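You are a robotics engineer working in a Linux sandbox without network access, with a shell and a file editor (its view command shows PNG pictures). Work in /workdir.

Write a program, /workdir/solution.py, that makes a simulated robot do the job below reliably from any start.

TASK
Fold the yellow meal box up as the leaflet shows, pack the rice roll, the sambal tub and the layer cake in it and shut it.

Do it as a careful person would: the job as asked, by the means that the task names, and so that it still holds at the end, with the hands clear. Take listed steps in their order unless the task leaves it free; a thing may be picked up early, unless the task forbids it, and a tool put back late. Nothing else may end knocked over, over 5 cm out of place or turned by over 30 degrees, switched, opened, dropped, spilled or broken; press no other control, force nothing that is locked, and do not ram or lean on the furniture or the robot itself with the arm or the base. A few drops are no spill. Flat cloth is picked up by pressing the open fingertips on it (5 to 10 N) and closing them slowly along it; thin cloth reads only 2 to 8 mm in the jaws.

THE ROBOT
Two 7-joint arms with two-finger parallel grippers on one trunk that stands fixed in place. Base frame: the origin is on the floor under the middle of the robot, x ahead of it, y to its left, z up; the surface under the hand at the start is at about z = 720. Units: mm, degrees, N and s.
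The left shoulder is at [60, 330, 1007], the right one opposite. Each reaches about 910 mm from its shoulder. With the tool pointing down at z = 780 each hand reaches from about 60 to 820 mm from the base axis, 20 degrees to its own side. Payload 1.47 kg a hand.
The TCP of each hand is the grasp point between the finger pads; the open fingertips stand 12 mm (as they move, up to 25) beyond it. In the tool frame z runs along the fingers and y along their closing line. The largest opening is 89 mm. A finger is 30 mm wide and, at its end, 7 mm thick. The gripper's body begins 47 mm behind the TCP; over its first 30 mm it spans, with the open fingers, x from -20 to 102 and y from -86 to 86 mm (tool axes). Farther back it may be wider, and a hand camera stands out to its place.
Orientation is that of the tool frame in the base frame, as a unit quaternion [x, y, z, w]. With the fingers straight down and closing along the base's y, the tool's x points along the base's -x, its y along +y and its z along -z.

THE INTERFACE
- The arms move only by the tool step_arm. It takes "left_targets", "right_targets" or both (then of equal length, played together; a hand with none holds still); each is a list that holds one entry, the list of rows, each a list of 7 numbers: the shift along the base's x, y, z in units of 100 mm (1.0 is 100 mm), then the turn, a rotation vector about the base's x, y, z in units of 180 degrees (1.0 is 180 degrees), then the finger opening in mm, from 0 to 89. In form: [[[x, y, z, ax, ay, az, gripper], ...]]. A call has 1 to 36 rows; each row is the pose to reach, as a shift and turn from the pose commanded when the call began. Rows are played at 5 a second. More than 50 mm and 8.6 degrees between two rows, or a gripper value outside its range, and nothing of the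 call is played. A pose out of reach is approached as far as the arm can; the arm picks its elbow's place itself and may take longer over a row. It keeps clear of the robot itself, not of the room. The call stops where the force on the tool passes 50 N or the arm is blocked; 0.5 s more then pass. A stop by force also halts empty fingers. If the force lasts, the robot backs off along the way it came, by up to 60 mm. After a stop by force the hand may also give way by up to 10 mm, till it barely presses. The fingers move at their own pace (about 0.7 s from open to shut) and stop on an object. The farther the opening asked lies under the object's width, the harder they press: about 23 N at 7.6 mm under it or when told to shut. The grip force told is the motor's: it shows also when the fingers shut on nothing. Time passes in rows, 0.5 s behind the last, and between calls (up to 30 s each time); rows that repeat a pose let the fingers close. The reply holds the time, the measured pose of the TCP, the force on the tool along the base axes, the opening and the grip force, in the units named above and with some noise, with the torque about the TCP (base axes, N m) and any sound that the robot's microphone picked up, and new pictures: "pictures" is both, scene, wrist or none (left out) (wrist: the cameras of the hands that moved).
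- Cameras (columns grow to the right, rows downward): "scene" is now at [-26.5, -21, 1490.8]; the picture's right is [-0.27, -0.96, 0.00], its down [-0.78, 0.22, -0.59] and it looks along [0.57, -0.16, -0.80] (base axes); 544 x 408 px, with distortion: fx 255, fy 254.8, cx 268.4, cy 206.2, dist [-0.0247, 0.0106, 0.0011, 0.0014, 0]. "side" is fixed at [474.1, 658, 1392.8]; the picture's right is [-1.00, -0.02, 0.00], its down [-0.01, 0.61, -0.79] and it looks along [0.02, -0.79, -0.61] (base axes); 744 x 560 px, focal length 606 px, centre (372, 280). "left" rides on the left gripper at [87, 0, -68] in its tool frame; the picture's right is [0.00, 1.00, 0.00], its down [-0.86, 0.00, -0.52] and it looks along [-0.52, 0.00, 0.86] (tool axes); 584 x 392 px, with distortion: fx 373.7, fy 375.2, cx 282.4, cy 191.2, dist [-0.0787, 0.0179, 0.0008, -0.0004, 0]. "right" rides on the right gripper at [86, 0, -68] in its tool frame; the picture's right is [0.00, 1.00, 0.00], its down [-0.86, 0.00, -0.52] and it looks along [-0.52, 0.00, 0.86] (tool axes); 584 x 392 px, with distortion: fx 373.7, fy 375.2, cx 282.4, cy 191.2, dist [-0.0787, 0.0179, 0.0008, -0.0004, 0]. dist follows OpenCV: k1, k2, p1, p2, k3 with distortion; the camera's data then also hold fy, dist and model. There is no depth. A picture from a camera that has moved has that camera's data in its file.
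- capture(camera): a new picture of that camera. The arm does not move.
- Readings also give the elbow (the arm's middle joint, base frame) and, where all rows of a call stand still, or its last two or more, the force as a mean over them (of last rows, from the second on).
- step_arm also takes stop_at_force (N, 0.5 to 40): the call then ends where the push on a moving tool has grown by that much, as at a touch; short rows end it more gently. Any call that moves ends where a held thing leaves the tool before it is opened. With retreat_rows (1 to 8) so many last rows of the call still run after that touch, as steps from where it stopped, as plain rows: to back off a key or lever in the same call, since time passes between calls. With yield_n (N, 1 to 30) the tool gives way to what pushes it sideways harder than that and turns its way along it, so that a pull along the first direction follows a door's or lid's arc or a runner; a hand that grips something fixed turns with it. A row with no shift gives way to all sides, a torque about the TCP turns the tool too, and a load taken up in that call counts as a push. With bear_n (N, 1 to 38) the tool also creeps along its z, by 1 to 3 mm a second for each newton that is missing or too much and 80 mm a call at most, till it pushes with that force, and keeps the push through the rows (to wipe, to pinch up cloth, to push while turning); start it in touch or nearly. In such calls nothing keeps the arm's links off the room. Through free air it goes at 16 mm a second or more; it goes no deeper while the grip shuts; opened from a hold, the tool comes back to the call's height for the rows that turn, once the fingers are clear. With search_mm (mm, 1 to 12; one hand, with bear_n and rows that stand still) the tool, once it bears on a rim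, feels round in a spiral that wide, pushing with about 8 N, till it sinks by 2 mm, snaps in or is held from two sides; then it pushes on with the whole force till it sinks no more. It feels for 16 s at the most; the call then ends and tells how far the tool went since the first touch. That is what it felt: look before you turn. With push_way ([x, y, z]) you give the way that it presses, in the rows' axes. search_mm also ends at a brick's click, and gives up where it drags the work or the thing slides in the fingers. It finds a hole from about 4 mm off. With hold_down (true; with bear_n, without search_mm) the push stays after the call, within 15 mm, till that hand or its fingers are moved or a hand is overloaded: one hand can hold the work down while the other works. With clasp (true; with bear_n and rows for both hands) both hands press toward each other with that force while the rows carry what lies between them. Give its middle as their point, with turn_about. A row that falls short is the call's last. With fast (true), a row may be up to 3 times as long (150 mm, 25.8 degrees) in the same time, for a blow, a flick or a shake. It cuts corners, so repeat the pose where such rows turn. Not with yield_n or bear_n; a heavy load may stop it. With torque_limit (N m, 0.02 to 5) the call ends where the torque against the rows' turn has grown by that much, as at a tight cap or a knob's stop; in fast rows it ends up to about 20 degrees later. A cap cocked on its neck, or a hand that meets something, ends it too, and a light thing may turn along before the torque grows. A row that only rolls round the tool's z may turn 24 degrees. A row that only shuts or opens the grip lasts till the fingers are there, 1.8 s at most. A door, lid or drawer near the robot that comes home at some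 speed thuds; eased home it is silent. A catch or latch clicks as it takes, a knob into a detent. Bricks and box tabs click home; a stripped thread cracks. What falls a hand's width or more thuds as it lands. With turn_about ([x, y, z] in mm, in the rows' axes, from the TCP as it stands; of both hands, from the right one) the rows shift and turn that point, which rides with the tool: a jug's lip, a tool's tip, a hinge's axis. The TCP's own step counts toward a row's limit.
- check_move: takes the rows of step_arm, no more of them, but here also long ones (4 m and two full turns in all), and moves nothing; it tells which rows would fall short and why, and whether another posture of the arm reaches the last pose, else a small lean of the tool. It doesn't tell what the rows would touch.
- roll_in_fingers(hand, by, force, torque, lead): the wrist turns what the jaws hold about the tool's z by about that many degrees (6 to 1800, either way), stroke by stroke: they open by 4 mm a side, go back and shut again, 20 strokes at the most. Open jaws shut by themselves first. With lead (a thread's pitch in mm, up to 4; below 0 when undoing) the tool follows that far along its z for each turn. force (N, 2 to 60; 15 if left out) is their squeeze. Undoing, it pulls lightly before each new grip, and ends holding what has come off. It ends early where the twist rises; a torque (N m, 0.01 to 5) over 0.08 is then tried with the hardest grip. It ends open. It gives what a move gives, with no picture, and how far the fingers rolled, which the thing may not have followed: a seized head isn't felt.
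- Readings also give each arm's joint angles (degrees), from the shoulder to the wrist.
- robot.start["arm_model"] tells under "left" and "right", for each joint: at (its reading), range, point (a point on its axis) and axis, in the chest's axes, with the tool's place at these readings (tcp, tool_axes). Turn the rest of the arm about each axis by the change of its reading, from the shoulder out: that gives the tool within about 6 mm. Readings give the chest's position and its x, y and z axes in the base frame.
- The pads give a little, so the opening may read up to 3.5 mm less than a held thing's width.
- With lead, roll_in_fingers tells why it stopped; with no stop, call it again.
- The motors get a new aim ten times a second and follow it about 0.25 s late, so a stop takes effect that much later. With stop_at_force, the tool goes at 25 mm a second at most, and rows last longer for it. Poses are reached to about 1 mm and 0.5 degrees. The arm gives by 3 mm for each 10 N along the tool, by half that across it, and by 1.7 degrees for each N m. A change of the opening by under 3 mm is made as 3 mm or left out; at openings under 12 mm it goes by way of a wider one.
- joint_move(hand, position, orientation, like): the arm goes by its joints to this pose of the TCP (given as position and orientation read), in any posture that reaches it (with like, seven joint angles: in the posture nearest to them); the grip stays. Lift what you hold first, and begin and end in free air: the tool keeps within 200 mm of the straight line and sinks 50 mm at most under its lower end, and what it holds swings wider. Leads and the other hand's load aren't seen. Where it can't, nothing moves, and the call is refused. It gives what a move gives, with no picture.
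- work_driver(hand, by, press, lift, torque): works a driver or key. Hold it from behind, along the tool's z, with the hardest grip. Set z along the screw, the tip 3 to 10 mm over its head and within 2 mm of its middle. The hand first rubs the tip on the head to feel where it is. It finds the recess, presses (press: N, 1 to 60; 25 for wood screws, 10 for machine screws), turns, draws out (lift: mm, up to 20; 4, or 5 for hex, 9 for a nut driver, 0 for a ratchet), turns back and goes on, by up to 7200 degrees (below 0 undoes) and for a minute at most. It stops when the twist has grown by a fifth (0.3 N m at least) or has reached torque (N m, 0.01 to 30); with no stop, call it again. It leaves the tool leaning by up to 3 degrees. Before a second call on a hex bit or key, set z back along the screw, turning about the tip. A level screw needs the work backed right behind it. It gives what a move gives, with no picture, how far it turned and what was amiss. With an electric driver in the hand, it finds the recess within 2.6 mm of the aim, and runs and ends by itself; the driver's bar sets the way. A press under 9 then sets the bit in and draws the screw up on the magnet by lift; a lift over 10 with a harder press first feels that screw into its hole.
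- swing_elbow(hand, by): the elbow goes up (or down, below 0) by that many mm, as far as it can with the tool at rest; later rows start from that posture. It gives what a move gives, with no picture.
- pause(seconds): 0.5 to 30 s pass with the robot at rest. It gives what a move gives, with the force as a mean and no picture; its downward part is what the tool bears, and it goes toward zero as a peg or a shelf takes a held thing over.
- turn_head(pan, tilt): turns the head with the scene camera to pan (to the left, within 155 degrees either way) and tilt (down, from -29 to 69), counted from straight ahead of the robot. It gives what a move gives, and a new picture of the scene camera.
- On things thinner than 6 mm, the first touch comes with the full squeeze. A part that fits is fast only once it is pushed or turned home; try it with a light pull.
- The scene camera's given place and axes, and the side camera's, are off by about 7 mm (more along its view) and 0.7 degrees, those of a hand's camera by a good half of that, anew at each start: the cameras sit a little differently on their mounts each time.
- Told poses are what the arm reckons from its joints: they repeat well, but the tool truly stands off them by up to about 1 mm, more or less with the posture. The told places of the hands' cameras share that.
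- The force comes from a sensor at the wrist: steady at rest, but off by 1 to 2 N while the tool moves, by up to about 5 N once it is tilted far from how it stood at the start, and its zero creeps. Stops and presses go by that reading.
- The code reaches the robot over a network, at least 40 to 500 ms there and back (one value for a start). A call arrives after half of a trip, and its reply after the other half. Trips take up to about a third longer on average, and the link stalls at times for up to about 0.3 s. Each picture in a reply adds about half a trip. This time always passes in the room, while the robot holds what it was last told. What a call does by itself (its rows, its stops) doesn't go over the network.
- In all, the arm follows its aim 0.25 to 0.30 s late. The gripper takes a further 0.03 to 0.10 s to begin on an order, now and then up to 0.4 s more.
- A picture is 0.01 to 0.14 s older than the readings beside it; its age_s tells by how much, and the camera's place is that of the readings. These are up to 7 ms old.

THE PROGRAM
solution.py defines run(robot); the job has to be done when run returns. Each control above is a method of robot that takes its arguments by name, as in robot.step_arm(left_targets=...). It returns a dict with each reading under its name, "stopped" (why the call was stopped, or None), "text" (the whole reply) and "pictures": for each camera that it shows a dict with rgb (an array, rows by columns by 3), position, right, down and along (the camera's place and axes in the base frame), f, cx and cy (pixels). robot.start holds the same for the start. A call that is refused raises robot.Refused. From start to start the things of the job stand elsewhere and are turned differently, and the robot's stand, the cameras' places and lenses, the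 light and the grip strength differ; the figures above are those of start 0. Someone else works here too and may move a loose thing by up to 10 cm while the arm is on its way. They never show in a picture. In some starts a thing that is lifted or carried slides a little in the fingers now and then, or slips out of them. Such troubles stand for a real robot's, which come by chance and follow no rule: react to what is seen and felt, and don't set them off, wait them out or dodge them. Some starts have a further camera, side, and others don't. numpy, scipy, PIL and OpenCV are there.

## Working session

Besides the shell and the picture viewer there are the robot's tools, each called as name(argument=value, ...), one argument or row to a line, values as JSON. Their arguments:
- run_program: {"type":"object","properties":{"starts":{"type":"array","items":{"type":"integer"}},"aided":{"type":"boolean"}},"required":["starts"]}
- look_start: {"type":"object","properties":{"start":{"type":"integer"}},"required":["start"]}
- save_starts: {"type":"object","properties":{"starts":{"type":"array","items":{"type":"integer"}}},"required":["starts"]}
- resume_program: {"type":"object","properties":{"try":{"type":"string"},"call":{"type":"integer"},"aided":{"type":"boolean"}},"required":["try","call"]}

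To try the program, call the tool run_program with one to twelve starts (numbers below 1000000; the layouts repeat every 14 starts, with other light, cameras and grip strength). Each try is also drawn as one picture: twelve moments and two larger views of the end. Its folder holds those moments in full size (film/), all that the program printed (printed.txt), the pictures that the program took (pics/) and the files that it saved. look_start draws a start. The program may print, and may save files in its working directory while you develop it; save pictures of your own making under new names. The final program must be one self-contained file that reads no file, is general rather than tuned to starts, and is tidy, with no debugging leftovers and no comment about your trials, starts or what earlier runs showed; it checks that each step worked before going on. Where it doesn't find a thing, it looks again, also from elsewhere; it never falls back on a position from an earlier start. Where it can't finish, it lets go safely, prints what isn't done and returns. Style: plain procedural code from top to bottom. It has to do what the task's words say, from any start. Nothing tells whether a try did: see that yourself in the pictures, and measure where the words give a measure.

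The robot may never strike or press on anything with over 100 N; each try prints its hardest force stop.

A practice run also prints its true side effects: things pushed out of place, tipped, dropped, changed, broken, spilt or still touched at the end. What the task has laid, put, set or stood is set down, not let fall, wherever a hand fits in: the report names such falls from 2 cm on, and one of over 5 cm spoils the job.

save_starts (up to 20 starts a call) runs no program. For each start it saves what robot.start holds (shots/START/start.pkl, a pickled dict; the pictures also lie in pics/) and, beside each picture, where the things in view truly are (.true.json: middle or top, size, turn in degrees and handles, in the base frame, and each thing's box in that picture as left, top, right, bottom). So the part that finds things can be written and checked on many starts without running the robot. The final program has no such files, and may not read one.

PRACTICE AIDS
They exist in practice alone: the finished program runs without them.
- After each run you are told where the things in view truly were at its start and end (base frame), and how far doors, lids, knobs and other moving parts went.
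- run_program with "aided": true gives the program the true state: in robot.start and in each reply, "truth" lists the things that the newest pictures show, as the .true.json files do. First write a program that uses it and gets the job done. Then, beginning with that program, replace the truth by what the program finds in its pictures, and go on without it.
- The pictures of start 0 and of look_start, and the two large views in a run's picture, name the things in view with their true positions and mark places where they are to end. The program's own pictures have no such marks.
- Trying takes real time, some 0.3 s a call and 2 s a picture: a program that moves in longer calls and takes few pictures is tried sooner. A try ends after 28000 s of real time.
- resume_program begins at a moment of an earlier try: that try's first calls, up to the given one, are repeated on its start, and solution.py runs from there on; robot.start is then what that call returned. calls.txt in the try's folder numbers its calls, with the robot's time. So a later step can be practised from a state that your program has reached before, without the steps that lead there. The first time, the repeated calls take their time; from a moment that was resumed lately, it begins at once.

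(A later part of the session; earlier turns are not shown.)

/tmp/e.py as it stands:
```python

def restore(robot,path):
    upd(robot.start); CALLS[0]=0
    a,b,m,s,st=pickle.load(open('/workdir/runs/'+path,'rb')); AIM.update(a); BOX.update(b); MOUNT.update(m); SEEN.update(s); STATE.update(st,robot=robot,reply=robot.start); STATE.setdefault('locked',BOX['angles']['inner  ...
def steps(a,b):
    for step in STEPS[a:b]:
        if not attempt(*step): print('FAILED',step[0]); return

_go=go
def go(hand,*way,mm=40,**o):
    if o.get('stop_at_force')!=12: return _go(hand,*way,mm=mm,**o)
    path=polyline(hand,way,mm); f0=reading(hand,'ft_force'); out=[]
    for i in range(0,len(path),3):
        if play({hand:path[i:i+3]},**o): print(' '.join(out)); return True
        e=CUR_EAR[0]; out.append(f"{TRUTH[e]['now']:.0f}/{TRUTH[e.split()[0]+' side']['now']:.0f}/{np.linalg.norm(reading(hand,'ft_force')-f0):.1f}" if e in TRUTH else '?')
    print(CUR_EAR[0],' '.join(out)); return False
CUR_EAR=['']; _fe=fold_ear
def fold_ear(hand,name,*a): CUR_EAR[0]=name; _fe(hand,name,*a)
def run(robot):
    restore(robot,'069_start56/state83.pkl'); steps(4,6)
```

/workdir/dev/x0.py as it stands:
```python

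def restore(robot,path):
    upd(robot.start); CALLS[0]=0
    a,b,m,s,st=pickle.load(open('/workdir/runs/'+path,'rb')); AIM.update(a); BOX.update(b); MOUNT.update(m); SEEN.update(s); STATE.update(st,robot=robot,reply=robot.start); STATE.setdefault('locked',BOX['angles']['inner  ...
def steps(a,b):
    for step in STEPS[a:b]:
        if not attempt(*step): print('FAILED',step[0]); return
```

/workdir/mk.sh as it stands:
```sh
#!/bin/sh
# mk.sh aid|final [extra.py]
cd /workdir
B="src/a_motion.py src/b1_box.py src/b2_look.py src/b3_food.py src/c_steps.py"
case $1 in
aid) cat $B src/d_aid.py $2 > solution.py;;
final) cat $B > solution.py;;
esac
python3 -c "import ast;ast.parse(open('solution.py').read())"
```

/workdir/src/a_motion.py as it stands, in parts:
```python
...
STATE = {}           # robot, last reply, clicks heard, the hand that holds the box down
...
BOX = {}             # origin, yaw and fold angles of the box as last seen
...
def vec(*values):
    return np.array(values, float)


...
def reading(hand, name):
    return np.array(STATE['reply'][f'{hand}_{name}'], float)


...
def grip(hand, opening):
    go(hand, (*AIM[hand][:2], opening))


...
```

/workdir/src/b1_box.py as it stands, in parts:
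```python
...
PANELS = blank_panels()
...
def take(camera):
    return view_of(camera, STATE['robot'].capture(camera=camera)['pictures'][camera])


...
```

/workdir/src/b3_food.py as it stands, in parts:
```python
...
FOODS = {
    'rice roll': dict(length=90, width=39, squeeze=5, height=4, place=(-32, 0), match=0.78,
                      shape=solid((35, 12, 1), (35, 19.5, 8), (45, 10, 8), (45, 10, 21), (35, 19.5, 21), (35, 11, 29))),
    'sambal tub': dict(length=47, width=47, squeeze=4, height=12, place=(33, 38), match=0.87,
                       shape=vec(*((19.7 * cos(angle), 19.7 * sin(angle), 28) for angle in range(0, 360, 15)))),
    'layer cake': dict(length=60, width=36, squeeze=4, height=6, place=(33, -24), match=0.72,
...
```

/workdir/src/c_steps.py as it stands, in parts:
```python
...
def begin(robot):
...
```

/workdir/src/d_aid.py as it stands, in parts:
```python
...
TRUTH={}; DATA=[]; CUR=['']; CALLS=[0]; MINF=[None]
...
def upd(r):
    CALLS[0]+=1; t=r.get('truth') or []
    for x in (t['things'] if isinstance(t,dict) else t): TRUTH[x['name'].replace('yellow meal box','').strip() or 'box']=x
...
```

```bash
cd /workdir; for s in 8 13; do grep -B4 -A2 "travel<pack.*held thing left" runs/051_start$s/trace.txt | sed -E 's/Ls=.*box=[^ ]+ [^ ]+ [^ ]+//' | cut -c1-200; done; for d in runs/059_*; do echo $d; cut -c1-140 $d/printed.txt; done; echo; grep -hE " sh([2-9][0-9]|1[0-9][0-9]) " runs/0{55,58,60,65,69}_*/looks.txt | awk '{$1="";print}' | cut -c1-40 | sed -E 's/sup[0-9/]+//' | sort | uniq -c | sort -rn | head -30
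```

```text
306 562s grip<pack l[-2,360,199]F[0,0,0]g0/23 r[9,-475,9]F[0,0,0]g44/0   
307 562s grip<pack l[-2,360,199]F[0,0,0]g0/23 r[9,-475,8]F[1,0,0]g35/3   
308 564s pause<pack l[-2,360,199]F[0,0,0]g0/23 r[9,-475,8]F[1,0,0]g35/3   
309 565s pack l[-2,360,199]F[0,0,0]g0/23 r[9,-475,28]F[0,0,-1]g35/3   
310 570s travel<pack l[-2,360,200]F[0,0,0]g0/23 r[-22,-110,76]F[0,0,-1]g34/0   stopped in row 23 (right hand): the held thing left the tool; the commanded pose is now th
329 652s grip<pack l[2,360,199]F[0,0,0]g0/19 r[110,-514,16]F[0,0,0]g52/0   
330 654s grip<pack l[2,360,199]F[0,0,0]g0/19 r[110,-514,15]F[0,0,0]g46/6   
331 655s pause<pack l[2,360,199]F[0,0,0]g0/19 r[110,-514,15]F[0,0,0]g46/6   
332 656s pack l[2,360,199]F[0,0,0]g0/19 r[110,-514,35]F[0,0,0]g46/6   
333 660s travel<pack l[1,360,199]F[0,0,0]g0/19 r[49,-80,75]F[0,0,0]g42/0   stopped in row 13 (right hand): the held thing left the tool; the commanded pose is now th
runs/059_start12
before fold and lock the front wall
shove [ 6. 90.  0.] -8
Trying to fold and lock the front wall: the front wall slid off the fingers
before crease the flap
shove [-53.  20.   0.] -11
Trying to pack the rice roll: the rice roll does not show from near by
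Trying to pack the rice roll: the rice roll does not show from near by
Trying to pack the rice roll: the fingers have no room round the rice roll
FAILED pack the rice roll
runs/059_start2
before fold up the right side
shove [53. 71.  0.] 0
before crease the flap
shove [19. 45.  0.] 0
drop rice roll [-32. -38. 104.]
The rice roll slipped out of the fingers.
Trying to pack the rice roll: the fingers have no room round the rice roll
Trying to pack the rice roll: the fingers have no room round the rice roll
Trying to pack the rice roll: the fingers have no room round the rice roll
FAILED pack the rice roll
runs/059_start23
before fold and lock the front wall
shove [66. 55.  0.] 3
before crease the right wing
shove [ 55. -35.   0.] -10
drop rice roll [ 117. -186.  104.]
The rice roll slipped out of the fingers.
drop sambal tub [ 160. -239.  112.]
The sambal tub slipped out of the fingers.
drop layer cake [ 33. -65. 107.]
The layer cake slipped out of the fingers.
Trying to pack the layer cake: the layer cake does not show from near by
Trying to pack the layer cake: the layer cake does not show from near by
Trying to pack the layer cake: the layer cake does not show from near by
FAILED pack the layer cake
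runs/059_start5
before fold and lock the front wall
shove [58. 65.  0.] -11
Trying to fold and lock the front wall: the front wall slid off the fingers
before crease the flap
shove [78.  9.  0.] 0
Trying to pack the rice roll: the rice roll does not show from near by
Trying to pack the rice roll: the rice roll does not show from near by
drop rice roll [-32.  -0. 104.]
The rice roll slipped out of the fingers.
Trying to pack the rice roll: the fingers have no room round the rice roll
FAILED pack the rice roll

      1  the front ears  sh54 e0.6,1.5,
      1  the back ears  sh20 e0.4,-0.5,
      1  out the blank  sh32 e0.8,-1.9,
      1  out the blank  sh28 e-1.2,0.1,
```

```bash
cd /workdir; for d in runs/0{55,58,60,65}_*; do echo -n "${d:5} "; grep -E "^[0-9]+ [0-9]+s (put_in<pack|pack(<attempt)?) " $d/trace.txt | grep -oE "r\[-?[0-9]+,-?[0-9]+,[0-9]{1,2}\]F\[[^]]*\]g[0-9]+/[0-9]+" | awk -F'[][,]' '$4<19 && $3>-60 {printf "z%s,F%s,%s ",$4,$8,$9}'; echo; done
```

```text
055_start10 z8,F-1,g36/3 z15,F0,g46/5 z9,F0,g32/3 
055_start13 z7,F0,g35/3 z15,F0,g46/6 z10,F2,g32/3 
055_start2 
055_start3 z7,F0,g36/3 z15,F0,g46/5 z9,F0,g33/3 
055_start6 z9,F1,g34/3 z15,F0,g46/6 z10,F-1,g32/3 
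055_start8 z7,F-1,g35/4 z16,F0,g46/6 z9,F-1,g32/3 
055_start9 
058_start16 z6,F-1,g35/3 z14,F0,g46/8 z10,F0,g32/3 
058_start19 z5,F0,g35/4 z14,F0,g45/6 z7,F0,g32/3 
058_start23 
058_start27 z6,F0,g35/3 z14,F0,g46/5 z8,F0,g32/3 
060_start28 z7,F-1,g35/3 z16,F-1,g45/8 z10,F-1,g28/3 
060_start29 z7,F-2,g35/3 z16,F-1,g46/6 z10,F-2,g32/4 
060_start32 z8,F0,g35/3 z16,F1,g46/6 z9,F0,g32/4 
060_start33 z7,F-1,g35/2 z16,F0,g46/6 z9,F0,g32/4 
060_start35 z7,F-1,g35/3 z16,F0,g46/6 z12,F3,g32/3 
060_start37 z7,F-1,g35/3 z15,F0,g46/6 z9,F0,g32/3 
060_start39 
060_start40 z8,F4,g35/4 z14,F0,g46/8 z8,F-1,g32/4 
065_start42 z7,F-1,g35/2 z15,F0,g46/5 z9,F0,g33/2 
065_start44 z7,F-1,g35/2 z16,F0,g46/6 z9,F-1,g33/3 
065_start45 z6,F-1,g35/2 z15,F0,g46/7 z9,F0,g33/2 
065_start48 z5,F0,g35/3 z14,F0,g46/7 z7,F0,g33/3 
065_start50 z7,F-1,g35/3 z15,F0,g46/6 z11,F2,g33/2 
065_start53 z7,F-1,g35/2 z14,F0,g46/7 z9,F-1,g32/5 
065_start54 z6,F-1,g35/3 z14,F0,g46/7 z9,F2,g33/3 
065_start55 z6,F-1,g34/3 z14,F0,g46/7 z7,F0,g33/3 
```

```bash
cd /workdir; grep -E "^(310|333) " runs/051_start8/trace.txt runs/051_start13/trace.txt | grep "held" | cut -c1-260; cat > dev/s1.py <<'E'

def run(robot):
    upd(robot.start); CALLS[0]=0; begin(robot); STATE.update(touched=True,calibrated=True,locked=True)
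    take('scene'); take('right'); b=TRUTH['box']; BOX.update(origin=vec(*b['centre'][:2],720),yaw=b['yaw'])
    STATE['first y']=b['centre'][1]+105-235
    BOX['angles'].update({n:90 for n in PANELS if n!='base'}); BOX['angles'].update({'back wall':26,'lid':0,'lid flap':54})
    for n in FOODS: print(n,TRUTH.get(n))
    first=12 if reading('right','grip_width')<38 else 13
    grip('right',55); steps(first,first+1)
E
cat dev/x0.py dev/s1.py > /tmp/e.py; ./mk.sh aid /tmp/e.py
```

```text
runs/051_start8/trace.txt:310 570s travel<pack l[-2,360,200]F[0,0,0]g0/23 r[-22,-110,76]F[0,0,-1]g34/0 Ls=91 Rs=91 Lfe=90 Rfe=90 Lbe=92 Rbe=91 F=90 T=89 I=90 B=26 Lid=-1 Lw=92 Rw=97 Fl=55 box=[-1, 0, 1],0.0,0  stopped in row 23 (right hand): the held thing lef
runs/051_start13/trace.txt:333 660s travel<pack l[1,360,199]F[0,0,0]g0/19 r[49,-80,75]F[0,0,0]g42/0 Ls=91 Rs=91 Lfe=90 Rfe=90 Lbe=92 Rbe=92 F=90 T=90 I=89 B=25 Lid=-1 Lw=94 Rw=97 Fl=55 box=[0, 0, 1],0.0,0  stopped in row 13 (right hand): the held thing left th
```

resume_program(
  try="051_start8",
  call=310,
  aided=true,
)

```text
start 8: the program ran to its end; ended at 607 s after 27 calls; force stops 0; side effects: none; picture: runs/077_start8/film.png
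truly, at the start (base frame, mm): yellow meal box middle [483.0, -181.0, 721.0], turned 38.0 degrees; rice roll middle [411.0, -526.0, 738.0], turned 99.0 degrees; yellow meal box inside top [482.0, -179.0, 723.0], turned 38.0 degrees; sambal tub middle [485.0, -513.0, 738.0], turned 99.0 degrees; layer cake middle [559.0, -501.0, 738.0], turned 99.0 degrees; serving tray middle [485.0, -513.0, 725.0], turned 99.0 degrees; yellow meal box left front ear middle [451.0, -336.0, 721.0], turned to -0.0 degrees (shut 90.0, open 0.0); yellow meal box back wall middle [419.0, -97.0, 721.0], turned to -0.0 degrees (shut 90.0, open 0.0); yellow meal box right back ear middle [516.0, -26.0, 721.0], turned to 0.0 degrees (shut 90.0, open 0.0); yellow meal box lid middle [357.0, -18.0, 721.0], turned to -0.0 degrees (shut 90.0, open 0.0); yellow meal box right side middle [579.0, -107.0, 721.0], turned to -0.0 degrees (shut 90.0, open 0.0); yellow meal box right lid wing middle [441.0, 52.0, 721.0], turned to 0.0 degrees (shut 90.0, open 0.0); yellow meal box left side middle [388.0, -255.0, 721.0], turned to 0.0 degrees (shut 90.0, open 0.0); yellow meal box left back ear middle [325.0, -174.0, 721.0], turned to 0.0 degrees (shut 90.0, open 0.0); yellow meal box left lid wing middle [269.0, -82.0, 721.0], turned to 0.0 degrees (shut 90.0, open 0.0); yellow meal box front wall middle [548.0, -264.0, 721.0], turned to -0.0 degrees (shut 90.0, open 0.0)
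truly, at the end (base frame, mm): yellow meal box middle [516.0, -63.0, 721.0], turned -14.0 degrees; rice roll middle [483.0, -57.0, 737.0], turned -104.0 degrees; yellow meal box inside top [517.0, -62.0, 723.0], turned -14.0 degrees; sambal tub middle [485.0, -513.0, 738.0], turned 99.0 degrees; layer cake middle [559.0, -501.0, 738.0], turned 99.0 degrees; yellow meal box lid flap middle [579.0, 192.0, 831.0], turned to 54.9 degrees (shut 90.0, open 0.0); yellow meal box wall top middle [499.0, -135.0, 780.0], turned to 89.1 degrees (shut 90.0, open 0.0); yellow meal box inner wall middle [500.0, -131.0, 751.0], turned to 90.2 degrees (shut 90.0, open 0.0); yellow meal box front wall middle [498.0, -138.0, 751.0], turned to 89.5 degrees (shut 90.0, open 0.0); yellow meal box lid middle [563.0, 125.0, 777.0], turned to -0.8 degrees (shut 90.0, open 0.0); yellow meal box right lid wing middle [643.0, 99.0, 798.0], turned to 96.9 degrees (shut 90.0, open 0.0); yellow meal box left lid wing middle [478.0, 140.0, 798.0], turned to 92.3 degrees (shut 90.0, open 0.0); yellow meal box left front ear middle [439.0, -120.0, 750.0], turned to 89.6 degrees (shut 90.0, open 0.0); yellow meal box right front ear middle [558.0, -149.0, 750.0], turned to 89.6 degrees (shut 90.0, open 0.0); yellow meal box left side middle [428.0, -41.0, 751.0], turned to 90.6 degrees (shut 90.0, open 0.0); yellow meal box right side middle [605.0, -85.0, 751.0], turned to 91.2 degrees (shut 90.0, open 0.0)
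truly, parts that move: yellow meal box left front ear turns from 90 (shut) to 0 (open) degrees: -0 at the start, -50.7 to 156.3 on the way, 89.6 at the end; yellow meal box back wall turns from 90 (shut) to 0 (open) degrees: -0 at the start, -0.4 to 81.7 on the way, 25.7 at the end; yellow meal box right back ear turns from 90 (shut) to 0 (open) degrees: 0 at the start, -67.7 to 155.4 on the way, 90.7 at the end; yellow meal box lid turns from 90 (shut) to 0 (open) degrees: -0 at the start, -0.8 to 13.6 on the way, -0.8 at the end; yellow meal box right side turns from 90 (shut) to 0 (open) degrees: -0 at the start, -0 to 157.8 on the way, 91.2 at the end; yellow meal box right lid wing turns from 90 (shut) to 0 (open) degrees: 0 at the start, 0 to 165 on the way, 96.9 at the end; yellow meal box left side turns from 90 (shut) to 0 (open) degrees: 0 at the start, 0 to 152.6 on the way, 90.6 at the end; yellow meal box left back ear turns from 90 (shut) to 0 (open) degrees: 0 at the start, -50.7 to 157.7 on the way, 92 at the end
rice roll {'name': 'rice roll', 'centre': [459.0, -208.0, 734.0], 'size': [90.0, 39.0, 29.0], 'yaw': -38.0, 'tilt': 0, 'foot_top_z': [720.0, 749.0]}
sambal tub {'name': 'sambal tub', 'centre': [485.0, -513.0, 738.0], 'size': [47.0, 47.0, 28.0], 'yaw': 99.0, 'tilt': 0, 'foot_top_z': [724.0, 752.0]}
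layer cake {'name': 'layer cake', 'centre': [559.0, -501.0, 738.0], 'size': [60.0, 36.0, 28.0], 'yaw': 99.0, 'tilt': 0, 'foot_top_z': [724.0, 752.0]}
```

resume_program(
  try="051_start13",
  call=333,
  aided=true,
)

```text
start 13: the program ran to its end; ended at 749 s after 70 calls; force stops 0; side effects: none; picture: runs/078_start13/film.png
truly, at the start (base frame, mm): yellow meal box middle [466.0, -213.0, 721.0], turned 12.0 degrees; rice roll middle [574.0, -623.0, 738.0], turned -95.0 degrees; yellow meal box inside top [466.0, -211.0, 723.0], turned 12.0 degrees; sambal tub middle [499.0, -616.0, 738.0], turned -95.0 degrees; layer cake middle [424.0, -610.0, 738.0], turned -95.0 degrees; yellow meal box back wall middle [445.0, -109.0, 721.0], turned to -0.0 degrees (shut 90.0, open 0.0); yellow meal box lid middle [425.0, -11.0, 721.0], turned to -0.0 degrees (shut 90.0, open 0.0); yellow meal box right back ear middle [564.0, -88.0, 721.0], turned to 0.0 degrees (shut 90.0, open 0.0); yellow meal box right lid wing middle [531.0, 14.0, 721.0], turned to 0.0 degrees (shut 90.0, open 0.0); yellow meal box left back ear middle [328.0, -136.0, 721.0], turned to 0.0 degrees (shut 90.0, open 0.0); yellow meal box left lid wing middle [317.0, -29.0, 721.0], turned to 0.0 degrees (shut 90.0, open 0.0); yellow meal box right side middle [584.0, -189.0, 721.0], turned to -0.0 degrees (shut 90.0, open 0.0); yellow meal box lid flap middle [406.0, 83.0, 721.0], turned to -0.0 degrees (shut 90.0, open 0.0); yellow meal box left side middle [348.0, -237.0, 721.0], turned to -0.0 degrees (shut 90.0, open 0.0); yellow meal box left front ear middle [369.0, -337.0, 721.0], turned to -0.0 degrees (shut 90.0, open 0.0); yellow meal box front wall middle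 [487.0, -316.0, 721.0], turned to -0.0 degrees (shut 90.0, open 0.0)
truly, at the end (base frame, mm): yellow meal box middle [516.0, -91.0, 721.0], turned -14.0 degrees; rice roll middle [485.0, -83.0, 737.0], turned 76.0 degrees; yellow meal box inside top [517.0, -90.0, 723.0], turned -14.0 degrees; sambal tub middle [465.0, -317.0, 734.0], turned -180.0 degrees; layer cake middle [424.0, -610.0, 738.0], turned -95.0 degrees; yellow meal box lid flap middle [582.0, 165.0, 828.0], turned to 54.9 degrees (shut 90.0, open 0.0); yellow meal box right lid wing middle [644.0, 71.0, 797.0], turned to 97.3 degrees (shut 90.0, open 0.0); yellow meal box lid middle [564.0, 97.0, 775.0], turned to -0.8 degrees (shut 90.0, open 0.0); yellow meal box left lid wing middle [480.0, 113.0, 797.0], turned to 93.7 degrees (shut 90.0, open 0.0); yellow meal box wall top middle [498.0, -162.0, 779.0], turned to 90.5 degrees (shut 90.0, open 0.0); yellow meal box front wall middle [498.0, -166.0, 751.0], turned to 89.5 degrees (shut 90.0, open 0.0); yellow meal box inner wall middle [499.0, -159.0, 751.0], turned to 88.8 degrees (shut 90.0, open 0.0); yellow meal box right front ear middle [558.0, -178.0, 750.0], turned to 89.6 degrees (shut 90.0, open 0.0); yellow meal box left front ear middle [439.0, -147.0, 750.0], turned to 89.6 degrees (shut 90.0, open 0.0); yellow meal box back wall middle [542.0, 9.0, 734.0], turned to 24.9 degrees (shut 90.0, open 0.0); yellow meal box right back ear middle [594.0, -37.0, 750.0], turned to 92.2 degrees (shut 90.0, open 0.0)
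truly, parts that move: yellow meal box back wall turns from 90 (shut) to 0 (open) degrees: -0 at the start, -0.6 to 80.9 on the way, 24.9 at the end; yellow meal box lid turns from 90 (shut) to 0 (open) degrees: -0 at the start, -0.8 to 13.3 on the way, -0.8 at the end; yellow meal box right back ear turns from 90 (shut) to 0 (open) degrees: 0 at the start, -68.5 to 157.2 on the way, 92.2 at the end; yellow meal box right lid wing turns from 90 (shut) to 0 (open) degrees: 0 at the start, 0 to 165.3 on the way, 97.3 at the end; yellow meal box left back ear turns from 90 (shut) to 0 (open) degrees: 0 at the start, -53.7 to 155.9 on the way, 91.7 at the end; yellow meal box left lid wing turns from 90 (shut) to 0 (open) degrees: 0 at the start, 0 to 159.7 on the way, 93.7 at the end; yellow meal box right side turns from 90 (shut) to 0 (open) degrees: -0 at the start, -0 to 158 on the way, 91.3 at the end; yellow meal box lid flap turns from 90 (shut) to 0 (open) degrees: -0 at the start, -0 to 97.7 on the way, 54.9 at the end
rice roll {'name': 'rice roll', 'centre': [485.0, -83.0, 737.0], 'size': [90.0, 39.0, 29.0], 'yaw': 76.0, 'tilt': 1, 'foot_top_z': [723.0, 752.0]}
sambal tub {'name': 'sambal tub', 'centre': [533.0, -256.0, 734.0], 'size': [47.0, 47.0, 28.0], 'yaw': 179.0, 'tilt': 0, 'foot_top_z': [720.0, 748.0]}
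layer cake {'name': 'layer cake', 'centre': [424.0, -610.0, 738.0], 'size': [60.0, 36.0, 28.0], 'yaw': -95.0, 'tilt': 0, 'foot_top_z': [724.0, 752.0]}
Trying to pack the sambal tub: the sambal tub does not show from near by
Trying to pack the sambal tub: the sambal tub does not show from near by
Trying to pack the sambal tub: the sambal tub does not show from near by
FAILED pack the sambal tub
```

```bash
cd /workdir; ls; ls runs | tail -20; wc -l src/*; cat mk.sh
```

```text
dev
mk.sh
pics
runs
shots
solution.py
src
start0
065_start54
065_start55
066_start48
067_start48
068_start48
069_start56
069_start57
069_start59
069_start61
069_start63
069_start65
070_start56
071_start56
072_start56
073_start56
074_start56
075_start56
076_start56
077_start8
078_start13
  296 src/a_motion.py
  243 src/b1_box.py
   87 src/b2_look.py
   68 src/b3_food.py
  552 src/c_steps.py
   51 src/d_aid.py
 1297 total
#!/bin/sh
# mk.sh aid|final [extra.py]
cd /workdir
B="src/a_motion.py src/b1_box.py src/b2_look.py src/b3_food.py src/c_steps.py"
case $1 in
aid) cat $B src/d_aid.py $2 > solution.py;;
final) cat $B > solution.py;;
esac
python3 -c "import ast;ast.parse(open('solution.py').read())"
```

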